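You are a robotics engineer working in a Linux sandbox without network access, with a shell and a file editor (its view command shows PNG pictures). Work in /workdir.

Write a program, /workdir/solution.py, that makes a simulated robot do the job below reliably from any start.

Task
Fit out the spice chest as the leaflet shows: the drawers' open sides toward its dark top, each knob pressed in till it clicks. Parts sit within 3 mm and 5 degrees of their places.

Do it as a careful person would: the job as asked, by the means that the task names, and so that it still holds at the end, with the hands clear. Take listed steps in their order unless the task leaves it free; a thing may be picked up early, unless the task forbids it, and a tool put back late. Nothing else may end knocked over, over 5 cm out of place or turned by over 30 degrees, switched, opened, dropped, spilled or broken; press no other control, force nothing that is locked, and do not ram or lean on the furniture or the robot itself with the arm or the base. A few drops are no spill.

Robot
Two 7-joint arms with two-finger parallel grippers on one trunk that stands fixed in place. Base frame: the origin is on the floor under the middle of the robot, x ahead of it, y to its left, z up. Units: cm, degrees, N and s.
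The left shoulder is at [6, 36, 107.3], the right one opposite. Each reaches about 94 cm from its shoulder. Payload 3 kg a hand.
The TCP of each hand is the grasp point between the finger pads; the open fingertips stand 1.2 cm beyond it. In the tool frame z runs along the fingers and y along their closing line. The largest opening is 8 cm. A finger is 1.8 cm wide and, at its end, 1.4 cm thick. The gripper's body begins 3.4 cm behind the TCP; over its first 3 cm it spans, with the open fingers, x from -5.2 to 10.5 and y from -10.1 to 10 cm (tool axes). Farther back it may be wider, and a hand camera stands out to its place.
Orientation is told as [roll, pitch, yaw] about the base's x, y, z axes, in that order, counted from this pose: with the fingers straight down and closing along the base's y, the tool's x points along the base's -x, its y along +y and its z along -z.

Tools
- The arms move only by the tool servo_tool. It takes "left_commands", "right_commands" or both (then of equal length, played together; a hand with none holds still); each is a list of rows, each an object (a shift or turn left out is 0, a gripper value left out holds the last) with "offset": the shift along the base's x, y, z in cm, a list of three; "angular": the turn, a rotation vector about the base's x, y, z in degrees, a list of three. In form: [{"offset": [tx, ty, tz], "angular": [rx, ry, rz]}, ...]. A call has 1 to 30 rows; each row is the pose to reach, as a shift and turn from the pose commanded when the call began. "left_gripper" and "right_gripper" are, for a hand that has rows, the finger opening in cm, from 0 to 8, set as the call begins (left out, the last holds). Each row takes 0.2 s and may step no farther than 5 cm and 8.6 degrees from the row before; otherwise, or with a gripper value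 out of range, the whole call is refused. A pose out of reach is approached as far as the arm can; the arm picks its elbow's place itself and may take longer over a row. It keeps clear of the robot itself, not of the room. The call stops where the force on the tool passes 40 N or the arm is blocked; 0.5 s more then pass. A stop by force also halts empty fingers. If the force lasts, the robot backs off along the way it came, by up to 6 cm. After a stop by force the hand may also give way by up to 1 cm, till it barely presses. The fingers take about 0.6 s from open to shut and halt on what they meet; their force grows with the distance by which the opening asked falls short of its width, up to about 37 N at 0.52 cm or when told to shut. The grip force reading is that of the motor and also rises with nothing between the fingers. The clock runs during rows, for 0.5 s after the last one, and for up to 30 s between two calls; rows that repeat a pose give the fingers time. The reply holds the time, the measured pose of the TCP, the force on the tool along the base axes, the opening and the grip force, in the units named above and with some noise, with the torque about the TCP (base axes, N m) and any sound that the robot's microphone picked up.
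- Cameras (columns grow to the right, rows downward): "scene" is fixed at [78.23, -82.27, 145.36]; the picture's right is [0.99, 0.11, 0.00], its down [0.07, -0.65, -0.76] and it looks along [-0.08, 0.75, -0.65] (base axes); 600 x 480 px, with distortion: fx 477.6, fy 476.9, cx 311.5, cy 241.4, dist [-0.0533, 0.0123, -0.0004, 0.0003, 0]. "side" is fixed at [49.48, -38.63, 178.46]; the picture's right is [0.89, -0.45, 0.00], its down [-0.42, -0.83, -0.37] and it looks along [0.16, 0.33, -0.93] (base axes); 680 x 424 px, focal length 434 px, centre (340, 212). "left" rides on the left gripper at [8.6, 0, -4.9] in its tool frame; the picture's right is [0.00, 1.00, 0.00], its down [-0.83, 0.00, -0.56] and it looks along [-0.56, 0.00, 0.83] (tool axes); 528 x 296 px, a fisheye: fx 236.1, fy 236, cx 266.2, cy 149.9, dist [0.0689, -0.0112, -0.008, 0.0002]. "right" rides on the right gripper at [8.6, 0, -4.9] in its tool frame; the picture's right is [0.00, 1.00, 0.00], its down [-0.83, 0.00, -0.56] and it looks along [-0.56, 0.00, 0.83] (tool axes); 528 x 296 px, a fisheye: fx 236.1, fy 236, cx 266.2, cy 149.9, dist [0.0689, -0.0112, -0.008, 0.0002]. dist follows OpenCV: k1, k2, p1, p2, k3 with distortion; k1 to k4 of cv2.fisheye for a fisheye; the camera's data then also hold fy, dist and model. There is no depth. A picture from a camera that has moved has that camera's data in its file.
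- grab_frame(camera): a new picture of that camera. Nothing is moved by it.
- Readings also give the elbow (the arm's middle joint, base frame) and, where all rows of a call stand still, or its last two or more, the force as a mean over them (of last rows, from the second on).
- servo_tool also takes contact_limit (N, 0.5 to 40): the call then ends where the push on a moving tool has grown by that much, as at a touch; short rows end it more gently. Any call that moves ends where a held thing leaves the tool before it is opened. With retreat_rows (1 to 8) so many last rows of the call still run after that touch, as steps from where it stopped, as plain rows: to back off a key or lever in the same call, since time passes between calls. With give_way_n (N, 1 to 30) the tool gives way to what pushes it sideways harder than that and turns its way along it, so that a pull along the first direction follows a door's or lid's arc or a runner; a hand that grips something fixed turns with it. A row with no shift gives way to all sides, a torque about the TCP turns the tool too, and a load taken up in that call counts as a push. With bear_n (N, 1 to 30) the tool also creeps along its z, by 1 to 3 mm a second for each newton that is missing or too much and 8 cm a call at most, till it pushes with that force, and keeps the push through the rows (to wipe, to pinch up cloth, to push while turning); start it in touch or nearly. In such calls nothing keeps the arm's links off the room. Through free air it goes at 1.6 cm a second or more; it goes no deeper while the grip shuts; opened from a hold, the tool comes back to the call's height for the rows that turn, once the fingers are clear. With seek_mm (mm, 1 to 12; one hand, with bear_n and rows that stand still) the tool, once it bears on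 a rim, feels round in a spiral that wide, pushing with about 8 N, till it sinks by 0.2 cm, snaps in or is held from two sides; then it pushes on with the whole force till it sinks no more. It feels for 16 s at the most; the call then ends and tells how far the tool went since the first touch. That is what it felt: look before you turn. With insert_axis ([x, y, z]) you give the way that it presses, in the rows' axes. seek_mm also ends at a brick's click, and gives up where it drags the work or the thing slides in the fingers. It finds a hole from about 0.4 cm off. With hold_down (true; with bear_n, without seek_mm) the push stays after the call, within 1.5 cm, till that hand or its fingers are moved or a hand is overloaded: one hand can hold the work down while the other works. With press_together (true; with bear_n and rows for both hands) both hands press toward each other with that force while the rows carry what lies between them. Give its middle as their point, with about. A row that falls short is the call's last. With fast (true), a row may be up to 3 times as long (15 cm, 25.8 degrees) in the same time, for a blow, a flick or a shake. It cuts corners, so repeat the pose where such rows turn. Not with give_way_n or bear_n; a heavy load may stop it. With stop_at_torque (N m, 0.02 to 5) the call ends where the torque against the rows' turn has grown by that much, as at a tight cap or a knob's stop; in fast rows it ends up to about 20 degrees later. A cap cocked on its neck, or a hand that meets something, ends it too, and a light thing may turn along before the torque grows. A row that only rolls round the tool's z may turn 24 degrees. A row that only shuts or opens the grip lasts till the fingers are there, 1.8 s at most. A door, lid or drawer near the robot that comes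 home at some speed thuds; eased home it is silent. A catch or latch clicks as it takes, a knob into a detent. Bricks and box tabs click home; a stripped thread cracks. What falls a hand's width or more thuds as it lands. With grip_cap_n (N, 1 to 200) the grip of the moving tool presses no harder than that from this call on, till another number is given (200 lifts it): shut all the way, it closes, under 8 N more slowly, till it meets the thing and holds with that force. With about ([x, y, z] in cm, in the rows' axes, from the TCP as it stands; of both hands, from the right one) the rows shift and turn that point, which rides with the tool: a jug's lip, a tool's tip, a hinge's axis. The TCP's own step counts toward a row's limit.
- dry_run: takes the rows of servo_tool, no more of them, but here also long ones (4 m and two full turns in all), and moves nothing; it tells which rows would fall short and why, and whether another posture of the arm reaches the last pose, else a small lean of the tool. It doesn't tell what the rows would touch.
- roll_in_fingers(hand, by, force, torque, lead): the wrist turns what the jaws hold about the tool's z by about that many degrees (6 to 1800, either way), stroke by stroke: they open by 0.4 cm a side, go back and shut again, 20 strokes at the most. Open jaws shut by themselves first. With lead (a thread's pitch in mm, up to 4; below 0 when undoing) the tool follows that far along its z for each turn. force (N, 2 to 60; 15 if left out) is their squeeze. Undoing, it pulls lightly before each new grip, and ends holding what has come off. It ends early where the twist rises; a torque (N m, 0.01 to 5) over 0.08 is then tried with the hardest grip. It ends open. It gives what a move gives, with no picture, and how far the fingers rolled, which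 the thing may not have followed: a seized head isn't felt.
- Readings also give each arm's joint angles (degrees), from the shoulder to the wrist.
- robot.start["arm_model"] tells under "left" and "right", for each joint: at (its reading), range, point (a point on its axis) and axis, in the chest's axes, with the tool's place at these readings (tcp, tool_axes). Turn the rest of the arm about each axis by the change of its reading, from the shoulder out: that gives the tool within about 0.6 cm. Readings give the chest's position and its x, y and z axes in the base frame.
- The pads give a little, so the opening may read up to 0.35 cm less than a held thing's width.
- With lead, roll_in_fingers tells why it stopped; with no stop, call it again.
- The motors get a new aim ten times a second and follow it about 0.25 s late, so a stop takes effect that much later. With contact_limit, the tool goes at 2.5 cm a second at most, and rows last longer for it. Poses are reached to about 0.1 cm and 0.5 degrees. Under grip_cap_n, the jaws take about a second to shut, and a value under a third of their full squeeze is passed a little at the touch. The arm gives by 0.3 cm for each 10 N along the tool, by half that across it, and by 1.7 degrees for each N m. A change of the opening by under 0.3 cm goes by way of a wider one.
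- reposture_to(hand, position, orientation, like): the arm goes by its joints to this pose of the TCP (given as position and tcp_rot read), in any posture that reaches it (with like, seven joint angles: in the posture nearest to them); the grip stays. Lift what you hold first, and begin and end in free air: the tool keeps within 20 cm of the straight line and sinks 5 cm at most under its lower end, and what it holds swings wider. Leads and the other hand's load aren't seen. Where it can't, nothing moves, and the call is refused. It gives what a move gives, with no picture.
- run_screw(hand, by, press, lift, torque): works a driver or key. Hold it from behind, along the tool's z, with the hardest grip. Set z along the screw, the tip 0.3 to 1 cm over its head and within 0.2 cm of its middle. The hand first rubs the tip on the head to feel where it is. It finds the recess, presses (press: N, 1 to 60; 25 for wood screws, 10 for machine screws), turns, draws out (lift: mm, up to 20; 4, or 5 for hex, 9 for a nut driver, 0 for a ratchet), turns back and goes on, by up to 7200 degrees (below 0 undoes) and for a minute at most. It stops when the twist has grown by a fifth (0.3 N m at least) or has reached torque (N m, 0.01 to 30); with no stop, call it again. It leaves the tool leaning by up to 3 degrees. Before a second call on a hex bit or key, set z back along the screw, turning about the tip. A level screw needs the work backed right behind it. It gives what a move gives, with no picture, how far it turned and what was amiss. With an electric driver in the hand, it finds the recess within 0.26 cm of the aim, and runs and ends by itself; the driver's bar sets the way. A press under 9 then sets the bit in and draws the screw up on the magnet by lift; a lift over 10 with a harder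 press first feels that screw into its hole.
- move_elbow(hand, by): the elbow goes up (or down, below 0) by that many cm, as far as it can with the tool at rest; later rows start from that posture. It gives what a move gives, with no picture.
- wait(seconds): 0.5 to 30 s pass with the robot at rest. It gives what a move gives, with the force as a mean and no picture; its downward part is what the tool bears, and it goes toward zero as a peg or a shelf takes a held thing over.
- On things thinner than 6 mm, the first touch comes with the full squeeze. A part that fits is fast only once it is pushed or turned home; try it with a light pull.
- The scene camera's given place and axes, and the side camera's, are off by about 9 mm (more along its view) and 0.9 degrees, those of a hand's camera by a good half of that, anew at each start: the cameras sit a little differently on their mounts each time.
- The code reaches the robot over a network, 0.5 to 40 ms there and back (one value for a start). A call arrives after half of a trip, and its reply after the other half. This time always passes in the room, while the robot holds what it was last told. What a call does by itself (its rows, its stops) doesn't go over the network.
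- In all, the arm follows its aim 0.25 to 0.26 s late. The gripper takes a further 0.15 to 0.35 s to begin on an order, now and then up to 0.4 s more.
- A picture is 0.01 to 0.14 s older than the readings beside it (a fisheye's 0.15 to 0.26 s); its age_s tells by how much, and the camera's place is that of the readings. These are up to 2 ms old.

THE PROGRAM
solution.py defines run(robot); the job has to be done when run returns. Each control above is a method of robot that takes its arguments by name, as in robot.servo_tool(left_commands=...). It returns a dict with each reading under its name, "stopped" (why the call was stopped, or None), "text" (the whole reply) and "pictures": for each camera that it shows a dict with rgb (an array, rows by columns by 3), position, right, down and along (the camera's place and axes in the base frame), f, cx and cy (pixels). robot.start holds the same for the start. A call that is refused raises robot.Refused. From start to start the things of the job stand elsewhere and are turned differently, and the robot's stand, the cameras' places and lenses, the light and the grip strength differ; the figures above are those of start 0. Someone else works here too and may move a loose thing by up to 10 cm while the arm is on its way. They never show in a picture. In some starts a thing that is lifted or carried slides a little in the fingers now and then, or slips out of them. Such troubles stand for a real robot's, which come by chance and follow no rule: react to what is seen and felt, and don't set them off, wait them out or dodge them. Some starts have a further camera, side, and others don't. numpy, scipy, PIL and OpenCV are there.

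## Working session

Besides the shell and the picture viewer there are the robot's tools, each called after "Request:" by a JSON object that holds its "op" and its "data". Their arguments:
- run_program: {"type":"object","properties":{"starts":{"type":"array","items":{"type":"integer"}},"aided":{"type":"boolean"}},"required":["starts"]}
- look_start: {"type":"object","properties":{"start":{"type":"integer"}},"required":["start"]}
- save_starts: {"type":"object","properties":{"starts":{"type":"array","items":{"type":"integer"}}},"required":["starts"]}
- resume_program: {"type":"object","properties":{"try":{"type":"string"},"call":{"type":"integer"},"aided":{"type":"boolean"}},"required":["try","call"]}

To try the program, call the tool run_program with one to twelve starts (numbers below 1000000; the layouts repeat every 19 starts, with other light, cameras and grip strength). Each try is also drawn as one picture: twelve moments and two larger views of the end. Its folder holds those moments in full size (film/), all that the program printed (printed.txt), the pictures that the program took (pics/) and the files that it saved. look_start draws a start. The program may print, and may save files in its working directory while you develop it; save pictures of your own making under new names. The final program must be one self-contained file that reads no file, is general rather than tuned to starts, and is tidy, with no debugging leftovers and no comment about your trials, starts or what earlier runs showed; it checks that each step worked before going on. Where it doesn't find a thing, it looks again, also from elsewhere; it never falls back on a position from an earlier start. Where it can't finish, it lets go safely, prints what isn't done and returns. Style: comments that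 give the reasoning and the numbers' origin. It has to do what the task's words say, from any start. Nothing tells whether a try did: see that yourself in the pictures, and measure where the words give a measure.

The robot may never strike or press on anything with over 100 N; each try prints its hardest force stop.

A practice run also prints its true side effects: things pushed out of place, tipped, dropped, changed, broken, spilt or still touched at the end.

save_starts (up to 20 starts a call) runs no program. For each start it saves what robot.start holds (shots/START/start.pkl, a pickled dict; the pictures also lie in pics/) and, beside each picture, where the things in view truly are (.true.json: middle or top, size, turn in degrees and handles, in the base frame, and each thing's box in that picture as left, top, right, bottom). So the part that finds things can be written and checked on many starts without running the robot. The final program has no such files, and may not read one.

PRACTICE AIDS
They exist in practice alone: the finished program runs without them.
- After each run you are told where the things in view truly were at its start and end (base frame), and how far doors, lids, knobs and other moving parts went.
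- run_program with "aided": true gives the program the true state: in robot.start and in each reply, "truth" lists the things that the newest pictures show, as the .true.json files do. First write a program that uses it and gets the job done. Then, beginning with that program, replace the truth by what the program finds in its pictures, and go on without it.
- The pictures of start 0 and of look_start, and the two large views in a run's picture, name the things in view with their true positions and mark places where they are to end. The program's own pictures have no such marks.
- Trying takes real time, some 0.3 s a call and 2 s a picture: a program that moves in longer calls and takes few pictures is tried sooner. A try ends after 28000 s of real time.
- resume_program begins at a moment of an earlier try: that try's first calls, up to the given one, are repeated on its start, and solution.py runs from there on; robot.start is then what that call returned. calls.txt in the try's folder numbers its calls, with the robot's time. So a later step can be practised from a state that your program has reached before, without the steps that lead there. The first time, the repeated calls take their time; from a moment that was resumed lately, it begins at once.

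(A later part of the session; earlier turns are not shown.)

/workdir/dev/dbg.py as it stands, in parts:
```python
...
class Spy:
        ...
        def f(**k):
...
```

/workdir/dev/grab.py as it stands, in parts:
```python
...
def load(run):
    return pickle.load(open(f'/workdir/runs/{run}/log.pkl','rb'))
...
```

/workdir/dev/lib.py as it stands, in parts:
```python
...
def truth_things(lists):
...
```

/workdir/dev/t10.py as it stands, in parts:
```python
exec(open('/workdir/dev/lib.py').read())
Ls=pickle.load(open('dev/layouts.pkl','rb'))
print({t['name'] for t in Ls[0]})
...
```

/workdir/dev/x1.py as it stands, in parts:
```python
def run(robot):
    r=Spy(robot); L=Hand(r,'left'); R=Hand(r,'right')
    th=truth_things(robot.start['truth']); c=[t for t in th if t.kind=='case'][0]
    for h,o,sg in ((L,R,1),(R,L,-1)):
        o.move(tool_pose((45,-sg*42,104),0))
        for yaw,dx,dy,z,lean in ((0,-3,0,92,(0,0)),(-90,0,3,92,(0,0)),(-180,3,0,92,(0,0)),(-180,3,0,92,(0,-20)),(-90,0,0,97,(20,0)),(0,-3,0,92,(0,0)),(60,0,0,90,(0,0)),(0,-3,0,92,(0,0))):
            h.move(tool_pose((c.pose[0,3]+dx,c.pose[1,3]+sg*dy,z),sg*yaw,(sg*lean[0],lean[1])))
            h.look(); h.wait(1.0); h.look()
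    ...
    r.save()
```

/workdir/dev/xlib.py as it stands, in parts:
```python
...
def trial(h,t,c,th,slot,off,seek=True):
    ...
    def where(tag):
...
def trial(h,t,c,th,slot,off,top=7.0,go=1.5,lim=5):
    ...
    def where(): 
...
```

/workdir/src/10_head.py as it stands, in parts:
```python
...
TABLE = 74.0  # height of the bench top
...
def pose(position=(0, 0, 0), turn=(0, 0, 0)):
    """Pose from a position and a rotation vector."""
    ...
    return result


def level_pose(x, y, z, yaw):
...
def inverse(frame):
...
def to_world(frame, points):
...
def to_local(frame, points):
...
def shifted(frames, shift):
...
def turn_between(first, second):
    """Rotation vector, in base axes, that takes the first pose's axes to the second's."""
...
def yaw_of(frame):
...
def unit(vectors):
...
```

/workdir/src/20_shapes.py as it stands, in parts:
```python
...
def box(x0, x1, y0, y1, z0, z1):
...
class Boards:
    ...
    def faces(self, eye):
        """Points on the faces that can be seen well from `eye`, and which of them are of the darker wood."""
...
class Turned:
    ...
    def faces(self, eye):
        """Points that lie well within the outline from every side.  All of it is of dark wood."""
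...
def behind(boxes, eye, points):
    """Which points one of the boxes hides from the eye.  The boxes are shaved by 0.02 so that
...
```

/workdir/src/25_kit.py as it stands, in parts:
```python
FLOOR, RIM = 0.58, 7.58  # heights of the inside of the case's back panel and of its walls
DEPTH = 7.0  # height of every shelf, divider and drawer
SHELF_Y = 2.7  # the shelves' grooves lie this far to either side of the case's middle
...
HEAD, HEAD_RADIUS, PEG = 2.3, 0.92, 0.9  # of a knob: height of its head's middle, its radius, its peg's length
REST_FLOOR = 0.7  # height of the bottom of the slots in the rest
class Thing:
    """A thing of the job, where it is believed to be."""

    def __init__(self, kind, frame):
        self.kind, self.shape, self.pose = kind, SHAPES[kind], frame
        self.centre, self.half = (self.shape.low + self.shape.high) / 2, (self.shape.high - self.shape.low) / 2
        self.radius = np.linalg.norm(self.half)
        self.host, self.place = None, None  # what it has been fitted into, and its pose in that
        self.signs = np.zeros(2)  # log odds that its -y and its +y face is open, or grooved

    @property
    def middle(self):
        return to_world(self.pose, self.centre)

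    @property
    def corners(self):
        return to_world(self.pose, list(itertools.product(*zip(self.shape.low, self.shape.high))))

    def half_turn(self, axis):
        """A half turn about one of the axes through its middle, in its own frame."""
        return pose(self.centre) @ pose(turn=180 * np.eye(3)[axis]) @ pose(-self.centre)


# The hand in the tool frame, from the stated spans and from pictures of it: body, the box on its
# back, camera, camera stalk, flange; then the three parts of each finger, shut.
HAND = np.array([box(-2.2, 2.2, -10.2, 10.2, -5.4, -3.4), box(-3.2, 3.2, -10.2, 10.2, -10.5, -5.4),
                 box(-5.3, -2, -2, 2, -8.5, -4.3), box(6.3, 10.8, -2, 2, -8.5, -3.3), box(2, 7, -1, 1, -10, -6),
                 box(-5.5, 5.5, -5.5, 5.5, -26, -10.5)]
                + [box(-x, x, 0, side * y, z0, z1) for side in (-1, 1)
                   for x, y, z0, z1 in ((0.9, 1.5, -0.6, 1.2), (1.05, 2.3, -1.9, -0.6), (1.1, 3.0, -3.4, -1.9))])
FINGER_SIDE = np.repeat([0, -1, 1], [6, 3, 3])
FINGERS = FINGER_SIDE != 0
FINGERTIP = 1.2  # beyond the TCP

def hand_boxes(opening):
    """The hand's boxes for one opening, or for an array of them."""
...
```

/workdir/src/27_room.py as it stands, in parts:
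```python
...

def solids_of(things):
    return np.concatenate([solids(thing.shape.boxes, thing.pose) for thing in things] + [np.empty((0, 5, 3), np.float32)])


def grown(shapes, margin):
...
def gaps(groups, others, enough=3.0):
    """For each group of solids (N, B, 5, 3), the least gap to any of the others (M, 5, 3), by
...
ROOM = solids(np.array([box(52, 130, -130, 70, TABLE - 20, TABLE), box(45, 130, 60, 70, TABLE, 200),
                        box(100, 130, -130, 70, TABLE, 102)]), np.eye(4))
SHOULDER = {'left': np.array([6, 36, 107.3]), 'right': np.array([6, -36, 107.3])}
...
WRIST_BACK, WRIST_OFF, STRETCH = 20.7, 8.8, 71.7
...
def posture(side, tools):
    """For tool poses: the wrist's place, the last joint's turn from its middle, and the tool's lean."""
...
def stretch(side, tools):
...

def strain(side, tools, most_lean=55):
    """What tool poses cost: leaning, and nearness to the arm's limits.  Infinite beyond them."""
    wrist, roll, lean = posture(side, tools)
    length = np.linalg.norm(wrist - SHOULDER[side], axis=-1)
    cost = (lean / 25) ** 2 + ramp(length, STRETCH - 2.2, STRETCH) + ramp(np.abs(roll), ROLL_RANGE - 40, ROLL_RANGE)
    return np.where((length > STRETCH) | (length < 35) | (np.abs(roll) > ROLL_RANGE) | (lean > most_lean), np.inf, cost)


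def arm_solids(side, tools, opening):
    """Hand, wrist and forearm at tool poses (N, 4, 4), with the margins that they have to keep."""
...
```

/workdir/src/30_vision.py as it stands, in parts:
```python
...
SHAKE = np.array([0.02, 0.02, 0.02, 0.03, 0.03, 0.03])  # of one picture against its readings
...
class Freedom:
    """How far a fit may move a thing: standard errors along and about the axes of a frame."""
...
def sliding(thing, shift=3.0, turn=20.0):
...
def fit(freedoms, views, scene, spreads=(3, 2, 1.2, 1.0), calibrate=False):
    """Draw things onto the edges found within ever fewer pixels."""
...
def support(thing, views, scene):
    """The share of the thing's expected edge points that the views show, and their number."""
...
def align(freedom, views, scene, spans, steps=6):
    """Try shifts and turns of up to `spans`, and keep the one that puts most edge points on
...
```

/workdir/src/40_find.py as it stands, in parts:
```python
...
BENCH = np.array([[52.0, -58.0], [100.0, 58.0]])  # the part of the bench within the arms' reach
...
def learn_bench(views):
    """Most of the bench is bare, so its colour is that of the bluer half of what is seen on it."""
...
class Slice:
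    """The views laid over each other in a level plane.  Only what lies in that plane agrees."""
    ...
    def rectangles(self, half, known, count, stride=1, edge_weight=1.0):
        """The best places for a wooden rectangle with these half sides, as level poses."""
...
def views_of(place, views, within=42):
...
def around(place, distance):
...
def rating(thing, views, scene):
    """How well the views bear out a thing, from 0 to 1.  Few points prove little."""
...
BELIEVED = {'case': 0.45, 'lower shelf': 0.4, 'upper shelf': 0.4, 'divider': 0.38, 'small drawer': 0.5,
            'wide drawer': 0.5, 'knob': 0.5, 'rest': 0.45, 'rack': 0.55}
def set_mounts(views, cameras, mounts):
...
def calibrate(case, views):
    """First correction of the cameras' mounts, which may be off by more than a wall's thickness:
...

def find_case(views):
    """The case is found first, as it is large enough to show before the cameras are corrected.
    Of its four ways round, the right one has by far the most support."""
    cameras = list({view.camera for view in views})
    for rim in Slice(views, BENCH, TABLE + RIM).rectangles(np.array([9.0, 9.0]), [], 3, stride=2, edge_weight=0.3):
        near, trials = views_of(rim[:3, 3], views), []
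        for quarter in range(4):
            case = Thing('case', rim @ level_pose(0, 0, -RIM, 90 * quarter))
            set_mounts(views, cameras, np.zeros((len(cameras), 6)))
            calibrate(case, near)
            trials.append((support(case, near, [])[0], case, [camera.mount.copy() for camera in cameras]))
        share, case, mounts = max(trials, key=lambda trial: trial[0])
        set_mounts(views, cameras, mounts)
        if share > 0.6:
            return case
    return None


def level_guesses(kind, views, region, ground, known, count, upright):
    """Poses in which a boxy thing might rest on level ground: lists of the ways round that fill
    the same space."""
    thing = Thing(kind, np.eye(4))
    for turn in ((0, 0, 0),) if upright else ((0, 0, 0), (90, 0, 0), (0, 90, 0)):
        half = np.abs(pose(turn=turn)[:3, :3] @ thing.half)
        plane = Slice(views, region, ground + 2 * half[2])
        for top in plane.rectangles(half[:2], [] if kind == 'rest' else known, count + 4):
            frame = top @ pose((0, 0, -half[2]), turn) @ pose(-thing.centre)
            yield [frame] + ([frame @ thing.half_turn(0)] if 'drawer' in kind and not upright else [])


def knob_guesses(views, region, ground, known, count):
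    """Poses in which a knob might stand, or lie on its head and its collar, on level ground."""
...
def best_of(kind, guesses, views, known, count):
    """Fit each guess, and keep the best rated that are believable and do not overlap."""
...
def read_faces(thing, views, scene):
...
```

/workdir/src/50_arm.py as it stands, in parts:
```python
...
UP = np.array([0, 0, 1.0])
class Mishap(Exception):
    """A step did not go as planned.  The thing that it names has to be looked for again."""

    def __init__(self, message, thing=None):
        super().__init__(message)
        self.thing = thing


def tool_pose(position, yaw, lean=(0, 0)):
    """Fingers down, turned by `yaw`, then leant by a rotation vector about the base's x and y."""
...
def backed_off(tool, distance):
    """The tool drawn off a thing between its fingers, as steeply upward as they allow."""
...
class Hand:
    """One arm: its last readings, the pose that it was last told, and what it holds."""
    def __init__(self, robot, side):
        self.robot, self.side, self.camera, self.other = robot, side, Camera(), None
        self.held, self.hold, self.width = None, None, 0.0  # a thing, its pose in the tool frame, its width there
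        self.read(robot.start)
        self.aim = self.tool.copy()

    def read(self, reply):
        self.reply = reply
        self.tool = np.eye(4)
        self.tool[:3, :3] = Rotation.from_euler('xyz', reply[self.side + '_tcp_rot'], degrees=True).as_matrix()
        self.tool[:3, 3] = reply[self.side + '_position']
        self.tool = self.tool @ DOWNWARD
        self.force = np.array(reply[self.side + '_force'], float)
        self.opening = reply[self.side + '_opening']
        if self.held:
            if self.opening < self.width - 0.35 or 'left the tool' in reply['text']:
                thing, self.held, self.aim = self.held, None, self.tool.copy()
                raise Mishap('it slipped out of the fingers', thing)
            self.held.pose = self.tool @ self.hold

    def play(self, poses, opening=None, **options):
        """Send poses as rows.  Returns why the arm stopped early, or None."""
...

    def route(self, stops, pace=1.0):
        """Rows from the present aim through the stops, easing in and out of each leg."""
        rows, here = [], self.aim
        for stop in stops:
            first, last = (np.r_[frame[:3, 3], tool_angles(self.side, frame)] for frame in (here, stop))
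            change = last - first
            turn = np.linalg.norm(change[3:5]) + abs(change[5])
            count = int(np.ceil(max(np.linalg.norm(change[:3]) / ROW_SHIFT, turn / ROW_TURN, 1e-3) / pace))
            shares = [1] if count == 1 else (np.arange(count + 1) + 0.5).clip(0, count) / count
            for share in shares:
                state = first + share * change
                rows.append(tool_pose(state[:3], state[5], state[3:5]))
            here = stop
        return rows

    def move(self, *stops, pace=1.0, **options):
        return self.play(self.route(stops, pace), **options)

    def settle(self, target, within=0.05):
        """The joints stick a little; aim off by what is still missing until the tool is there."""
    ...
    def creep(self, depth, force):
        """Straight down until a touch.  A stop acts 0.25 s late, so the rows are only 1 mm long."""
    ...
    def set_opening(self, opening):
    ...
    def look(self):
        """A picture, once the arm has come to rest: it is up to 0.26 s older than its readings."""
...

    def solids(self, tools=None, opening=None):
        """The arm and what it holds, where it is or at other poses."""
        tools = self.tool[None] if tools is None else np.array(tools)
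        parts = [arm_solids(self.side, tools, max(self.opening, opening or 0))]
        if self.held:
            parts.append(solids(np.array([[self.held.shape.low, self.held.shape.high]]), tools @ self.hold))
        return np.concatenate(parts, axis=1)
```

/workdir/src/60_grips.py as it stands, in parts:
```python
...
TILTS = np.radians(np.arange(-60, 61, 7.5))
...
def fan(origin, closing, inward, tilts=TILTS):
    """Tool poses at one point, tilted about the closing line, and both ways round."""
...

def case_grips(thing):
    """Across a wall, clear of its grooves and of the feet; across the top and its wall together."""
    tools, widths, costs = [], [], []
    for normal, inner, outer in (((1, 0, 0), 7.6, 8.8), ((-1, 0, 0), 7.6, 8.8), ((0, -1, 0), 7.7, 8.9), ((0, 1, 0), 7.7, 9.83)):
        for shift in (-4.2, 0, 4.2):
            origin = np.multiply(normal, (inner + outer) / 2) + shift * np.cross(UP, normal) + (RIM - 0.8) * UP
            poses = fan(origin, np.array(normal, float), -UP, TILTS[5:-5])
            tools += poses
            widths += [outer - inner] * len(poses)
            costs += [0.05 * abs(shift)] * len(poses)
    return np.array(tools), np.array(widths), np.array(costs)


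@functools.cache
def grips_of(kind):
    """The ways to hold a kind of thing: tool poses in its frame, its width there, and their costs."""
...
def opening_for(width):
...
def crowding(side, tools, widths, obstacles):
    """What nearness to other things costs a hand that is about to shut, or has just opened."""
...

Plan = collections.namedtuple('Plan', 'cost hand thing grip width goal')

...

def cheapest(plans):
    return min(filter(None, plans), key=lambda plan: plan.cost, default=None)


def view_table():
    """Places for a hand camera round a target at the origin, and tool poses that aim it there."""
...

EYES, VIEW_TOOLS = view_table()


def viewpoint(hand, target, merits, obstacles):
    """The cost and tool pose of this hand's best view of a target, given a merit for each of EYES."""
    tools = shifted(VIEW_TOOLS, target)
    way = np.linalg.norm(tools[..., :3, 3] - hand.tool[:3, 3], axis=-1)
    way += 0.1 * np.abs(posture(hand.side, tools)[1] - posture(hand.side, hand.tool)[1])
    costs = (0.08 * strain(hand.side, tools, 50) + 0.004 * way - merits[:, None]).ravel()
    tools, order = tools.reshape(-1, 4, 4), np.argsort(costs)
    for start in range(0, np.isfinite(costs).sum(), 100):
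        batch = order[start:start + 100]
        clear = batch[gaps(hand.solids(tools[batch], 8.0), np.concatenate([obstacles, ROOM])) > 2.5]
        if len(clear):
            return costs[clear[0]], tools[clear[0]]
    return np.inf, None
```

```bash
cd /workdir && cat > dev/t11.py <<'E'
exec(open('/workdir/dev/lib.py').read())
Ls=pickle.load(open('dev/layouts.pkl','rb'))
for k in range(19):
    th=truth_things([Ls[k]])
    for t in th:
        if t.kind in('rest','rack','case'): continue
        gone=[x for x in th if x is t or (t.kind=='knob' and x.kind not in('knob','case','rest','rack'))]
        others=[x for x in th if x not in gone]
        g,w,c=grips_of(t.kind); out=[]; ok=False
        for side in('left','right'):
            T=t.pose@g; s=strain(side,T); f=np.isfinite(s)
            if not f.any(): continue
            T=T[f]; A=arm_solids(side,T,opening_for(w[f])); r=gaps(A,ROOM)>0
            G=np.array([gaps(A,solids_of([o])) for o in others]); al=r&(G>0).all(0)
            lean=posture(side,T)[2]
            if (al&(w[f]<7)).any() and lean[al&(w[f]<7)].min()<25: ok=True
            if r.any():
                b=np.where(r,np.minimum(G,0).sum(0)-lean*.001,-99).argmax()
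                part=[i for i in range(A.shape[1]) if gaps(A[b:b+1,i:i+1],solids_of(others))[0]<0]
                out.append(f'{side[0]} reach {f.sum()} room {r.sum()} all {al.sum()} lean {lean[b]:.0f} w{w[f][b]:.1f} '+str([(others[i].kind,round(G[i,b],1)) for i in np.flatnonzero(G[:,b]<0)]).replace('np.float64','')+str(part))
            else: out.append(f'{side[0]} reach {f.sum()} room 0')
        if not ok: print(k,t.kind,t.middle[:2].round(0),round(yaw_of(t.pose)),*out)
E
python3 dev/t11.py
```

```text
1 small drawer [ 90. -26.] -59 r reach 300 room 219 all 22 lean 15 w7.1 [][]
2 lower shelf [89. 24.] -94
3 lower shelf [90. 34.] -94
4 lower shelf [89. 23.] -95
5 small drawer [ 89. -24.] 102 r reach 560 room 468 all 283 lean 8 w7.1 [][]
7 small drawer [ 92. -40.] -83 r reach 399 room 261 all 231 lean 15 w7.1 [][]
7 knob [92. 18.] -16 l reach 77 room 26 all 0 lean 30 w1.8 [('case', (-0.1))][1]
8 lower shelf [87. 21.] -94
8 small drawer [ 90. -29.] -93 r reach 540 room 433 all 78 lean 15 w7.1 [][]
8 knob [90.  6.] 88 l reach 43 room 13 all 0 lean 38 w1.8 [('case', (-1.6))][1, 2, 5, 12]
9 wide drawer [ 85. -18.] 99
10 small drawer [ 94. -21.] 136 r reach 108 room 14 all 0 lean 38 w7.1 [('small drawer', (-2.1))][3]
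10 knob [90. 16.] 0 l reach 120 room 43 all 0 lean 30 w1.8 [('case', (-0.1))][12]
11 lower shelf [90. 26.] -100
11 knob [67. 17.] 166 l reach 870 room 651 all 1 lean 45 w1.8 [][] r reach 329 room 204 all 0 lean 8 w1.8 [('case', (-0.8)), ('rack', (-0.2))][0, 1, 6]
12 knob [89. 13.] 145 l reach 138 room 57 all 0 lean 23 w1.8 [('case', (-1.7))][0, 1, 3, 4]
14 lower shelf [87. 26.] -86
14 small drawer [ 96. -30.] 115 r reach 103 room 38 all 28 lean 30 w7.1 [][]
15 lower shelf [87. 27.] -105
15 knob [89. 16.] 96 l reach 155 room 70 all 0 lean 52 w1.8 [('rest', (-1.9))][2]
16 knob [93. 30.] -72 l reach 90 room 18 all 2 lean 45 w1.8 [][]
17 lower shelf [89. 28.] -95
```

```bash
cd /workdir && python3 - <<'E'
import pickle
for k in range(19):
    s=pickle.load(open(f'shots/{k}/start.pkl','rb')); print(k,s['chest position'],s['left_position'],s['left_tcp_rot'],s['right_position'],s['right_tcp_rot'])
E
grep -h "heard" runs/009*/log.txt | cut -c1-300 | head -8; grep -h "left the" runs/00*/log.txt | cut -c1-400 | head -3;  grep -h "seek_mm" runs/009*/log.txt | cut -c1-520 | head -4
```

```text
0 [0.0, -0.02, 107.3] [52.66, 21.26, 100.62] [0.0, 0.0, 0.0] [47.73, -23.51, 106.32] [0.0, 0.0, 0.0]
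1 [-0.01, 0.0, 107.31] [47.4, 27.51, 108.18] [0.0, 0.0, 0.0] [54.34, -17.0, 106.36] [0.0, 0.0, 0.0]
2 [-0.03, -0.0, 107.3] [53.46, 16.51, 105.21] [0.0, 0.0, 0.0] [50.4, -18.34, 104.97] [0.0, 0.0, 0.0]
3 [0.01, 0.0, 107.3] [25.78, 59.61, 104.72] [0.0, 0.0, 0.0] [52.18, -9.39, 107.41] [0.0, 0.0, 0.0]
4 [0.01, 0.0, 107.29] [64.8, 23.72, 106.09] [0.0, 0.0, 0.0] [53.15, -19.86, 105.5] [0.0, 0.0, 0.0]
5 [-0.01, -0.01, 107.3] [48.99, 20.82, 100.38] [0.0, 0.0, -0.1] [46.17, -24.03, 110.81] [0.0, 0.0, 0.0]
6 [0.0, -0.0, 107.29] [49.86, 23.91, 109.12] [0.0, 0.0, 0.0] [55.11, -16.61, 102.33] [0.0, 0.0, 0.0]
7 [0.0, 0.01, 107.28] [61.15, 27.06, 103.3] [0.0, 0.0, 0.0] [55.25, -18.57, 105.12] [0.0, 0.0, 0.0]
8 [-0.01, 0.0, 107.29] [56.08, 15.72, 102.55] [0.0, 0.0, 0.0] [55.23, -32.49, 107.79] [0.0, 0.0, 0.0]
9 [-0.03, -0.03, 107.3] [49.17, 28.49, 101.65] [0.0, 0.0, 0.0] [57.47, -11.66, 109.09] [0.0, 0.0, 0.0]
10 [0.0, -0.01, 107.3] [59.94, 26.84, 102.99] [0.0, 0.0, 0.0] [56.05, -19.56, 107.38] [0.0, 0.0, 0.0]
11 [0.0, 0.01, 107.31] [51.05, 19.91, 108.55] [0.0, 0.0, 0.0] [57.57, -21.0, 103.59] [0.0, 0.0, 0.0]
12 [0.0, -0.01, 107.3] [45.2, 30.61, 106.68] [0.0, 0.0, 0.0] [49.25, -17.14, 106.58] [0.0, 0.0, 0.0]
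13 [-0.0, -0.01, 107.31] [47.73, 24.83, 109.71] [0.0, 0.0, 0.0] [55.17, -13.95, 100.93] [0.0, 0.0, 0.0]
14 [0.0, -0.02, 107.29] [48.18, 21.37, 110.74] [0.0, 0.0, 0.0] [57.51, -34.7, 111.41] [0.0, 0.0, 0.0]
15 [-0.01, -0.02, 107.3] [57.25, 21.64, 106.09] [0.0, 0.0, 0.0] [59.38, -30.81, 109.55] [0.0, 0.0, 0.0]
16 [0.01, -0.02, 107.29] [53.42, 22.52, 104.96] [0.0, 0.0, 0.0] [53.8, -18.21, 104.82] [0.0, 0.0, 0.0]
17 [-0.01, 0.01, 107.3] [49.57, 17.77, 109.68] [0.0, 0.0, 0.0] [50.22, -22.63, 111.11] [0.0, 0.0, 0.0]
18 [0.01, -0.0, 107.3] [46.31, 33.43, 111.11] [0.0, 0.0, 0.0] [59.81, -19.65, 108.86] [0.0, 0.0, 0.0]
#176 254.1 servo l n30 {'bear_n': 3} [68.64  0.34 83.03] [   0.     0.1 -116.5] F [-1.   1.7  3.5] T [-0.01 -0.01 -0.01] o 1.77 36.2 ['heard: snap']
#208 282.8 servo l n1 {'bear_n': 4, 'seek_mm': 4} [68.8  -0.3  83.24] [   0.8   -0.3 -115.1] F [0.2 0.  0.8] T [-0.02 -0.11  0.  ] o 1.81 34.9 ['the left tool went since the first touch: [0.01, 0.03, -0.07]', 'heard: snap', 'stopped in row 1 (left hand): it sank and bears again, or is held from two 
#278 347.4 servo l n1 {'bear_n': 4, 'seek_mm': 4} [72.77  7.39 83.85] [ -0.1   0.5 -85.5] F [0.  0.  0.9] T [-0.07 -0.01  0.01] o 1.78 34.9 ['the left tool went since the first touch: [-0.05, 0.03, -0.07]', 'heard: snap', 'stopped in row 1 (left hand): it sank and bears again, or is held from two si
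 176.8  right [ 75.9 -25.2  93.2] err [ 0.01 -0.01  0.07] [ 0.09 -0.35  0.1 ] F [0.7, 0.7, -0.9] T [0.04, -0.03, 0.01] o 0.03 29.9 stopped in row 7 (right hand): the held thing left the tool; the commanded pose is now the measured one ['heard: thud', 'stopped in row 7 (right hand): the held thing left the tool; the commanded pose is now the measured one']
 127.2  right [ 82.1 -43.7  93.2] err [0.12 0.3  0.11] [ 0.18 -0.26  0.  ] F [0.2, -0.8, -0.3] T [-0.03, -0.03, 0.01] o 0.0 16.8 stopped in row 7 (right hand): the held thing left the tool; the commanded pose is now the measured one ['stopped in row 7 (right hand): the held thing left the tool; the commanded pose is now the measured one']
#45 66.0 servo l n22  [76.86 37.43 94.23] [-0.2  0.2 67.1] F [-0.9 -0.7 -0.4] T [ 0.05  0.02 -0.01] o 0.0 26.7 ['stopped in row 3 (left hand): the held thing left the tool; the commanded pose is now the measured one']
#156 209.2 servo l n1 {'bear_n': 4, 'seek_mm': 4} [68.68  4.04 82.39] [  -0.1    0.5 -178.2] F [-0.4  0.7  0.7] T [ 0.   -0.01 -0.02] o 0.53 38.9 ['the left tool went since the first touch: [0.41, 0.07, -5.55]']
#174 239.1 servo l n1 {'bear_n': 4, 'seek_mm': 4} [68.4   3.97 82.15] [  -0.1    0.  -177.2] F [-0.1 -0.4  0.2] T [-0.01 -0.02 -0.02] o 0.54 39.0 ['the left tool went since the first touch: [0.21, 0.16, -5.8]']
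#184 255.6 servo l n1 {'bear_n': 4, 'seek_mm': 4} [68.1   4.2  81.96] [  -0.4   -1.5 -178.1] F [ 2.3 -0.7  0.4] T [-0.06 -0.11 -0.01] o 0.54 39.0 ['the left tool went since the first touch: [-0.01, 0.05, -5.82]']
#194 274.2 servo l n1 {'bear_n': 4, 'seek_mm': 4} [67.84  3.96 81.95] [   0.2   -1.3 -178.1] F [-0.3 -0.4 -0.1] T [0.02 0.   0.02] o 0.54 39.0 ['the left tool went since the first touch: [0.2, 0.34, -6.01]']
```

```bash
cd /workdir && python3 - <<'E'
s=open('src/25_kit.py').read()
s=s.replace('''        self.signs = np.zeros(2)  # log odds that its -y and its +y face is open, or grooved
''','''        self.signs = np.zeros(2)  # log odds that its -y and its +y face is open, or grooved
        self.lost = False  # it is not where `pose` says, and has yet to be found
''')
s=s.replace('''    def half_turn(self, axis):''','''    @property
    def bounds(self):
        return np.array([[self.shape.low, self.shape.high]])

    def half_turn(self, axis):''')
s=s.replace('''        return pose(self.centre) @ pose(turn=180 * np.eye(3)[axis]) @ pose(-self.centre)
''','''        return pose(self.centre) @ pose(turn=180 * np.eye(3)[axis]) @ pose(-self.centre)

    def symmetries(self):
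        """The turns, in its own frame, that leave it as it was."""
        if self.kind == 'knob':
            return [level_pose(0, 0, 0, yaw) for yaw in range(0, 360, 30)]
        axes = {'lower shelf': (1,), 'upper shelf': (0, 1, 2), 'divider': (0, 1, 2)}.get(self.kind, ())
        return [np.eye(4)] + [self.half_turn(axis) for axis in axes]

    def turn_round(self):
        """Exchange the beliefs about its two faces."""
        self.pose, self.signs = self.pose @ self.half_turn(2), self.signs[::-1].copy()
''')
open('src/25_kit.py','w').write(s)

s=open('src/50_arm.py').read()
s=s.replace("solids(np.array([[self.held.shape.low, self.held.shape.high]]), tools @ self.hold)","solids(self.held.bounds, tools @ self.hold)")
s=s.replace('''    """A step did not go as planned.  The thing that it names has to be looked for again."""

    def __init__(self, message, thing=None):
        super().__init__(message)
        self.thing = thing
''','''    """A step did not go as planned.  The things round `place` have to be looked at again."""

    def __init__(self, message, place=None):
        super().__init__(message)
        self.place = place
''')
s=s.replace('''                thing, self.held, self.aim = self.held, None, self.tool.copy()
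                raise Mishap('it slipped out of the fingers', thing)
''','''                thing, self.held, self.aim = self.held, None, self.tool.copy()
                thing.pose, thing.lost = self.tool @ self.hold, True
                thing.pose[2, 3] += TABLE - thing.corners[:, 2].min()
                raise Mishap(f'the {thing.kind} slipped out of the fingers', thing.middle)
''')
open('src/50_arm.py','w').write(s)

s=open('src/60_grips.py').read()
a=s.index('def case_grips'); b=s.index('@functools.cache')
s=s[:a]+'''def case_grips(thing):
    """Across a wall, clear of its grooves and of the feet; or, as when it is full, across a foot or
    the strip of the top that stands proud of the walls."""
    ways = []
    for normal, inner, outer in (((1, 0, 0), 7.6, 8.8), ((-1, 0, 0), 7.6, 8.8), ((0, -1, 0), 7.7, 8.9), ((0, 1, 0), 7.7, 9.83)):
        ways += [(np.multiply(normal, (inner + outer) / 2) + shift * np.cross(UP, normal) + (RIM - 0.8) * UP,
                  normal, outer - inner, 0.1 * abs(shift)) for shift in (-4.2, 0, 4.2)]
    ways += [((x, 9.365, RIM + FINGERTIP + 0.12), (0, 1, 0), 0.93, 2 + 0.1 * abs(x)) for x in (-7, -3.5, 0, 3.5, 7)]
    ways += [((x, -9.95, RIM - 0.8), (1, 0, 0), 3.56, 2) for x in (-7.02, 7.02)]
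    grips = [(tool, width, cost) for origin, closing, width, cost in ways
             for tool in fan(origin, np.array(closing, float), -UP, TILTS[5:-5])]
    return tuple(map(np.array, zip(*grips)))


'''+s[b:]
a=s.index("Plan = collections"); b=s.index('def cheapest')
s=s[:a]+'''# `pick` and `grip` are tool poses in the thing's frame: before and after the fingers shut.
Plan = collections.namedtuple('Plan', 'cost hand thing pick grip width goal')


class Holds:
    """The grips by which a hand can take a thing where it is, or the one in which it has it."""

    def __init__(self, hand, thing, obstacles):
        self.hand, self.thing, self.obstacles = hand, thing, obstacles
        if hand.held is thing:
            self.picks = self.grips = inverse(hand.hold)[None]
            self.widths, self.costs = np.array([hand.width]), np.zeros(1)
            return
        grips, widths, costs = grips_of(thing.kind)
        picks = grips
        if 'drawer' in thing.kind and upright_stretch(hand.side, thing.middle) > STRETCH - 1:
            # Leaning adds reach.  A drawer may be taken askew, since it tips into line as the fingers shut.
            some = np.flatnonzero((widths < 5) & (costs < 1))
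            for skew in (-10, -5, 5, 10):
                picks = np.concatenate([picks, grips[some] @ pose(turn=(skew, 0, 0))])
                grips, widths = np.concatenate([grips, grips[some]]), np.r_[widths, widths[some]]
                costs = np.r_[costs, costs[some] + 0.25 * abs(skew)]
        tools = thing.pose @ picks
        costs = costs + strain(hand.side, tools) + hand.reluctance(tools)
        open_ = np.isfinite(costs)
        near = obstacles[np.linalg.norm(obstacles[:, 3] - thing.middle, axis=1) < 45]
        costs[open_] += crowding(hand.side, tools[open_], widths[open_], near)
        keep = np.isfinite(costs)
        self.picks, self.grips, self.widths, self.costs = picks[keep], grips[keep], widths[keep], costs[keep]

    def best(self, goals, extra=0.0, spare=0.0, most_lean=55):
        """The cheapest grip that also brings the thing to one of the goals, or at least to `spare`
        above it.  `extra` is each goal's own cost."""
        side = self.hand.side
        tools = shifted(np.array(goals)[:, None] @ self.grips, spare * UP)
        costs = self.costs + strain(side, tools, most_lean) + self.hand.reluctance(tools) + np.reshape(extra, (-1, 1))
        costs = np.where(stretch(side, shifted(tools, 6 * UP)) > STRETCH, np.inf, costs).ravel()  # it comes from above
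        tools, order, best = tools.reshape(-1, 4, 4), np.argsort(costs), None
        for start in range(0, min(3000, np.isfinite(costs).sum()), 150):
            batch = order[start:start + 150]
            if best and costs[batch[0]] >= best.cost:
                break
            total = costs[batch] + crowding(side, tools[batch], self.widths[batch % len(self.grips)], self.obstacles)
            if total.min() < (best.cost if best else np.inf):
                goal, k = divmod(batch[total.argmin()], len(self.grips))
                best = Plan(total.min(), self.hand, self.thing, self.picks[k], self.grips[k], self.widths[k], goals[goal])
        return best


'''+s[b:]
s=s.replace("costs = (0.08 * strain(hand.side, tools, 50) + 0.004 * way - merits[:, None]).ravel()","costs = (0.08 * strain(hand.side, tools, 50) + hand.reluctance(tools) + 0.004 * way - merits[:, None]).ravel()")
s=s.replace("np.concatenate([obstacles, ROOM])) > 2.5]","np.concatenate([obstacles, ROOM, CLUTTER])) > 2.0]")
s=s.replace("EYES, VIEW_TOOLS = view_table()\n","EYES, VIEW_TOOLS = view_table()\nCLUTTER = solids(box(40, 130, -130, 70, TABLE, TABLE + 10)[None], np.eye(4))  # where anything may be, even unseen\n")
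open('src/60_grips.py','w').write(s)

s=open('src/27_room.py').read()
s=s.replace('''def strain(side''','''def upright_stretch(side, points):
    """The stretch with the fingers straight down at these points."""
    way = np.asarray(points) - SHOULDER[side]
    return np.hypot(np.hypot(way[..., 0], way[..., 1]) - WRIST_OFF, way[..., 2] + WRIST_BACK)


def strain(side''')
s=s.replace("def solids_of(things):\n    return np.concatenate([solids(thing.shape.boxes, thing.pose) for thing in things] + [np.empty((0, 5, 3), np.float32)])",
"NOTHING = np.empty((0, 5, 3), np.float32)\n\n\ndef solids_of(things):\n    return np.concatenate([solids(thing.shape.boxes, thing.pose) for thing in things] + [NOTHING])")
open('src/27_room.py','w').write(s)

s=open('src/50_arm.py').read()
s=s.replace('''        self.read(robot.start)
''','''        self.failures = []  # tool poses at which something went wrong
        self.read(robot.start)
''')
s=s.replace('''    def solids(self, tools=None''','''    def reluctance(self, tools):
        """An added cost for tool poses like those that have failed, so that another way is tried."""
        cost = 0.0
        for failure in self.failures:
            near = np.linalg.norm(tools[..., :3, 3] - failure[:3, 3], axis=-1) < 2
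            cost = cost + 1.5 * near * ((tools[..., :3, :3] * failure[:3, :3]).sum(axis=(-1, -2)) > 2.9)
        return cost

    def solids(self, tools=None''')
open('src/50_arm.py','w').write(s)

s=open('src/40_find.py').read()
a=s.index('def find_case'); b=s.index('def level_guesses')
s=s[:a]+'''def case_guesses(views, region):
    """Places where the case may be, each with its four ways round."""
    for rim in Slice(views, region, TABLE + RIM).rectangles(np.array([9.0, 9.0]), [], 3, stride=2, edge_weight=0.3):
        yield [rim @ level_pose(0, 0, -RIM, 90 * quarter) for quarter in range(4)]


def calibrate_on_case(views):
    """The case is found first, as it is large enough to show before the cameras are corrected.
    Of its four ways round, the right one has by far the most support.  Returns its pose."""
    cameras = list({view.camera for view in views})
    for frames in case_guesses(views, BENCH):
        near, trials = views_of(frames[0][:3, 3], views), []
        for frame in frames:
            case = Thing('case', frame)
            set_mounts(views, cameras, np.zeros((len(cameras), 6)))
            calibrate(case, near)
            trials.append((support(case, near, [])[0], case, [camera.mount.copy() for camera in cameras]))
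        share, case, mounts = max(trials, key=lambda trial: trial[0])
        set_mounts(views, cameras, mounts)
        if share > 0.6:
            return case.pose
    return None


'''+s[b:]
open('src/40_find.py','w').write(s)
E
cat > src/70_station.py <<'E'
# ---------------------------------------------------------------------------------------------
# Getting about, and keeping track of the things on the bench
# ---------------------------------------------------------------------------------------------
# In the order in which they are looked for: what is found earlier explains edges for the later.
KIT = {'case': 1, 'wide drawer': 1, 'small drawer': 4, 'rack': 1, 'lower shelf': 1, 'upper shelf': 1, 'rest': 1,
       'divider': 2, 'knob': 5}
BOARDS = ('lower shelf', 'upper shelf', 'divider')
PARKED = {'left': tool_pose((45, 42, 104), 0), 'right': tool_pose((45, -42, 104), 0)}
# The left hand's tour, which the right one mirrors: x, y, z, yaw, lean about x and y.  Together the
# pictures show all of the bench within reach from several sides.
TOUR = ((58, 33, 101, 0, 0, 0), (66, 36, 100, 85, 0, 0), (75, 26, 101, 0, 0, 15), (70, 36, 100, -95, 0, 0),
        (80, 30, 101, -180, 0, -18), (80, 6, 102, -200, -8, -22), (70, 10, 99, -110, 0, 0), (62, 4, 98, -20, 0, 8))
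CLEARANCE = 1.5  # on the way; the arm cuts corners by up to 1 cm
SURE = 4.0  # log odds; more than any one picture can give


def raised(side, tool, height):
    """The tool lifted to a height, and drawn toward the shoulder as far as its reach then demands."""
    tool = shifted(tool, max(0.0, height - tool[2, 3]) * UP)
    inward = unit((SHOULDER[side] - tool[:3, 3]) * [1, 1, 0])
    return shifted(tool, 1.1 * max(0.0, stretch(side, tool) - STRETCH - 0.1) * inward)


def toward(direction, distance=24):
    """Merits for viewpoint(): best is to look from this direction and distance."""
    return 3 * (unit(EYES) @ unit(np.asarray(direction, float)) - 1) - 0.01 * np.abs(np.linalg.norm(EYES, axis=1) - distance)


class Station:
    """Both arms and all things of the job."""

    def __init__(self, robot):
        self.hands = [Hand(robot, 'left'), Hand(robot, 'right')]
        self.hands[0].other, self.hands[1].other = self.hands[::-1]
        self.things = [Thing(kind, np.eye(4)) for kind, number in KIT.items() for _ in range(number)]
        for thing in self.things:
            thing.lost = True
        self.case, self.rest = self.all('case')[0], self.all('rest')[0]

    def all(self, *kinds):
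        return [thing for thing in self.things if thing.kind in kinds]

    @property
    def scene(self):
        return [thing for thing in self.things if not thing.lost]

    @property
    def standing(self):
        """What is neither in a hand nor fitted into the case."""
        return [thing for thing in self.things if not thing.host and all(hand.held is not thing for hand in self.hands)]

    def obstacles(self, *but):
        return solids_of([thing for thing in self.things if thing.host or thing in self.standing and thing not in but])

    def carry_along(self):
        """Keep the fitted parts with the case."""
        for thing in self.things:
            if thing.host:
                thing.pose = thing.host.pose @ thing.place

    def way(self, hand, target, opening):
        """Stops on a free way to the target: straight, or up, across and down, as low as may be."""
        fixed, arm = np.concatenate([self.obstacles(), ROOM]), hand.other.solids()[0]

        def clear(start, end, least):
            body = hand.solids([start] + hand.route([end], 0.4, start), opening)
            apart = gaps(body, arm, 4.0)
            return gaps(body, fixed, CLEARANCE).min() >= least - 0.1 and apart.min() >= min(3.0, apart[0] - 0.1)

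        at_start, at_end = gaps(hand.solids([hand.aim, target], opening), fixed, CLEARANCE)
        for height in (0, 82, 85, 88, 90, 92, 94, 97, 100, 104, 110):
            first, last = raised(hand.side, hand.aim, height), raised(hand.side, target, height)
            if clear(first, last, CLEARANCE) and clear(hand.aim, first, at_start) and clear(last, target, at_end):
                return [first] * (height > hand.aim[2, 3]) + [last] * (height > target[2, 3]) + [target]
        return None

    def travel(self, hand, target, opening=None):
        stops = self.way(hand, target, opening)
        if not stops and target is not PARKED[hand.side]:
            self.park(hand.other)
            stops = self.way(hand, target, opening)
        stopped = hand.move(*stops, opening=opening) if stops else 'no way is free'
        if stopped or np.linalg.norm(hand.tool[:3, 3] - target[:3, 3]) > 1 or np.linalg.norm(turn_between(hand.tool, target)) > 3:
            hand.failures.append(target)
            raise Mishap(f'the {hand.side} hand did not arrive: {stopped or "out of reach"}')

    def park(self, hand):
        if np.linalg.norm(hand.tool[:3, 3] - PARKED[hand.side][:3, 3]) > 1:
            self.travel(hand, PARKED[hand.side])

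    def look_at(self, target, merits):
        """A picture by whichever free hand gets the better view; as a list, empty if neither can."""
        options = [(*viewpoint(hand, target, merits, self.obstacles()), hand) for hand in self.hands if not hand.held]
        _, tool, hand = min(options, key=lambda option: option[0])
        if tool is None:
            return []
        if np.linalg.norm(hand.other.tool[:2, 3] - target[:2]) < 22:
            self.park(hand.other)
        self.travel(hand, tool, 8.0)
        return [hand.look()]

    def look_round(self, place, azimuths):
        target = np.r_[place[:2], TABLE + 4]
        return [view for azimuth in np.radians(azimuths)
                for view in self.look_at(target, toward([np.cos(azimuth), np.sin(azimuth), 1.6], 30))]

    def tour(self):
        views = []
        self.park(self.hands[1])
        for hand, sign in zip(self.hands, (1, -1)):
            for x, y, z, yaw, about_x, about_y in TOUR:
                self.travel(hand, tool_pose((x, sign * y, z), sign * yaw, (sign * about_x, about_y)), None if hand.held else 8.0)
                views.append(hand.look())
            self.park(hand)
        return views

    def survey(self):
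        """Find everything, and correct the cameras' mounts on it."""
        views = self.tour()
        learn_bench(views)
        frame = calibrate_on_case(views)
        if frame is None:
            raise Mishap('the case is not to be seen')
        self.case.pose, self.case.lost = frame, False
        self.take_stock(views, BENCH)
        fit([sliding(thing) for thing in self.scene], views, self.scene, (1.5, 1), True)
        self.tell_faces(views)

    def take_stock(self, views, region):
        """Look for all that is lost: first standing as it should, then lying any way."""
        if self.case.lost:
            self.find_case(views, region)
        for upright, kind in itertools.product((True, False), KIT):
            # The shelves differ only by one groove, which tell_faces() reads.
            lost = [thing for thing in self.all(*(BOARDS[:2] if 'shelf' in kind else [kind])) if thing.lost]
            if not lost or kind in ('case', 'lower shelf') or not upright and kind in ('rest', 'rack'):
                continue
            known, area = self.scene, region
            shelves = [thing for thing in known if 'shelf' in thing.kind and thing in self.standing]
            if upright and kind in ('rest', 'divider') and shelves and region is BENCH:
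                area = around(shelves[0].middle, 18)
            if kind == 'knob':
                guesses = knob_guesses(views, area, TABLE, known, len(lost)) if upright else []
            else:
                ground = TABLE + REST_FLOOR * (upright and kind in BOARDS)
                guesses = level_guesses(kind, views, area, ground, known, len(lost), upright)
            for found in best_of(kind, guesses, views, known, len(lost)):
                thing = min(lost, key=lambda thing: np.linalg.norm(thing.middle - found.middle))
                thing.pose, thing.lost, thing.signs = found.pose, False, np.zeros(2)
                lost.remove(thing)

    def find_case(self, views, region):
        trials, before = [], self.case.pose
        for frame in itertools.chain(*case_guesses(views, region)):
            self.case.pose = frame
            trials.append((self.confirm(self.case, views_of(frame[:3, 3], views)), self.case.pose))
        merit, frame = max(trials, key=lambda trial: trial[0], default=(0, None))
        self.case.lost = merit < BELIEVED['case']
        self.case.pose = before if self.case.lost else frame
        self.carry_along()

    def tell_faces(self, views):
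        """Settle which side of each drawer is open, and which face of which shelf has no groove."""
        things = [thing for thing in self.standing if not thing.lost and ('drawer' in thing.kind or 'shelf' in thing.kind)]
        for thing in things:
            read_faces(thing, views, self.scene)
        lower, upper = self.all(*BOARDS[:2])
        for thing in things:
            for side in (-1, 1, -1, 1, None):
                if thing is lower and upper in things and upper.signs.min() < lower.signs.min():
                    lower.pose, upper.pose, lower.signs, upper.signs = upper.pose, lower.pose, upper.signs, lower.signs
                if thing.signs[0] > thing.signs[1]:
                    thing.turn_round()
                plain = thing is not lower or upper not in things or lower.signs[0] < min(0, upper.signs.min()) - SURE
                if thing is upper or side is None or plain and thing.signs[1] - thing.signs[0] > SURE:
                    break
                for view in self.look_at(thing.middle, toward(side * thing.pose[:3, 1] + 0.8 * UP)):
                    for seen in things:
                        read_faces(seen, [view], self.scene)

    def confirm(self, thing, views, span=1.2):
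        """Correct a thing's place from close views, and tell how well they then bear it out."""
        start, trials = thing.pose, []
        for search in (False, True):
            thing.pose = start
            if search:
                align(sliding(thing), views, self.scene, (span, span, 0, 0, 0, 6 * (thing.kind != 'knob')))
            self.carry_along()
            fit([sliding(thing, 0.5, 4)], views, self.scene, (2, 1.2, 1.0))
            self.carry_along()
            trials.append((rating(thing, views, self.scene) - 0.02 * search, thing.pose))
        merit, frame = max(trials, key=lambda trial: trial[0])
        thing.pose = frame if merit > 0.7 * BELIEVED[thing.kind] else start
        self.carry_along()
        return merit

    def expect(self, thing, views):
        """As confirm(), for a thing that has to be there before the hand may go on."""
        if self.confirm(thing, views) < 0.85 * BELIEVED[thing.kind]:
            thing.lost = True
            raise Mishap(f'the {thing.kind} is not where it was', thing.middle)

    def review(self, place):
        """Look at a place again and correct what is known there.  While a thing is missing, look from
        more sides, and at last over the whole bench."""
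        views = self.look_round(place, (120, 240))
        for thing in self.standing:
            if not thing.lost and np.linalg.norm(thing.middle[:2] - place[:2]) < 22:
                merit = self.confirm(thing, views)
                thing.lost = merit < 0.85 * BELIEVED[thing.kind] and support(thing, views, self.scene)[1] > 30
        for wider in (False, True):
            if any(thing.lost for thing in self.things):
                views += self.tour() if wider else self.look_round(place, (180, 50, 310))
                self.take_stock(views, BENCH if wider else around(place, 24))
        self.tell_faces(views)
E
python3 - <<'E'
s=open('/workdir/src/50_arm.py').read()
s=s.replace('''    def route(self, stops, pace=1.0):
        """Rows from the present aim through the stops, easing in and out of each leg."""
        rows, here = [], self.aim
''','''    def route(self, stops, pace, here):
        """Rows from a pose through the stops, easing in and out of each leg."""
        rows = []
''').replace("self.route(stops, pace), **options","self.route(stops, pace, self.aim), **options")
open('/workdir/src/50_arm.py','w').write(s)
E
cat > src/80_job.py <<'E'
# ---------------------------------------------------------------------------------------------
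# The job
# ---------------------------------------------------------------------------------------------
# The leaflet's steps in their order, with the places of the parts in the case's frame.
STEPS = {'lower shelf': [pose((0, -SHELF_Y, FLOOR))],
         'upper shelf': [pose((0, SHELF_Y, FLOOR))],
         'divider': [level_pose(0, y, FLOOR, 90) for y in (0, 2 * SHELF_Y)],
         'small drawer': [pose((x, y, FLOOR)) for y in (0, 2 * SHELF_Y) for x in (-3.95, 3.95)],
         'wide drawer': [pose((0, -2 * SHELF_Y, FLOOR))]}
STEPS['knob'] = [place @ pose((0, 0, DEPTH - PEG)) for place in STEPS['small drawer'] + STEPS['wide drawer']]
TOUCH = 2.5  # N; five times the force reading's noise, and too little to push the case away
# How a part may lie in the fingers (tool axes): the pads leave it free only to slide and pivot between them.
PLAY = np.array([0.3, 0.05, 0.3, 0.3, 3.0, 0.3])


def entry_of(kind):
    """How far above its seat a part meets its opening."""
    return PEG if kind == 'knob' else DEPTH


def spare_of(kind):
    """How far above its seat a part may be let go, where the fingers have no room to follow it."""
    return 0.15 if kind == 'knob' else 2.8


class Job(Station):
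    """Every action is planned anew from what is known, so that the work goes on after any mishap."""

    def loose(self, kind):
        return [thing for thing in self.all(kind) if not thing.host]

    def vacant(self, kind):
        fitted = [thing.middle for thing in self.all(kind) if thing.host]
        return [place for place in STEPS[kind]
                if all(np.linalg.norm(Thing(kind, self.case.pose @ place).middle - middle) > 1 for middle in fitted)]

    def holds(self, things):
        holders = [hand for hand in self.hands if hand.held in things]
        return [Holds(hand, thing, self.obstacles(thing)) for thing in things for hand in holders or self.hands
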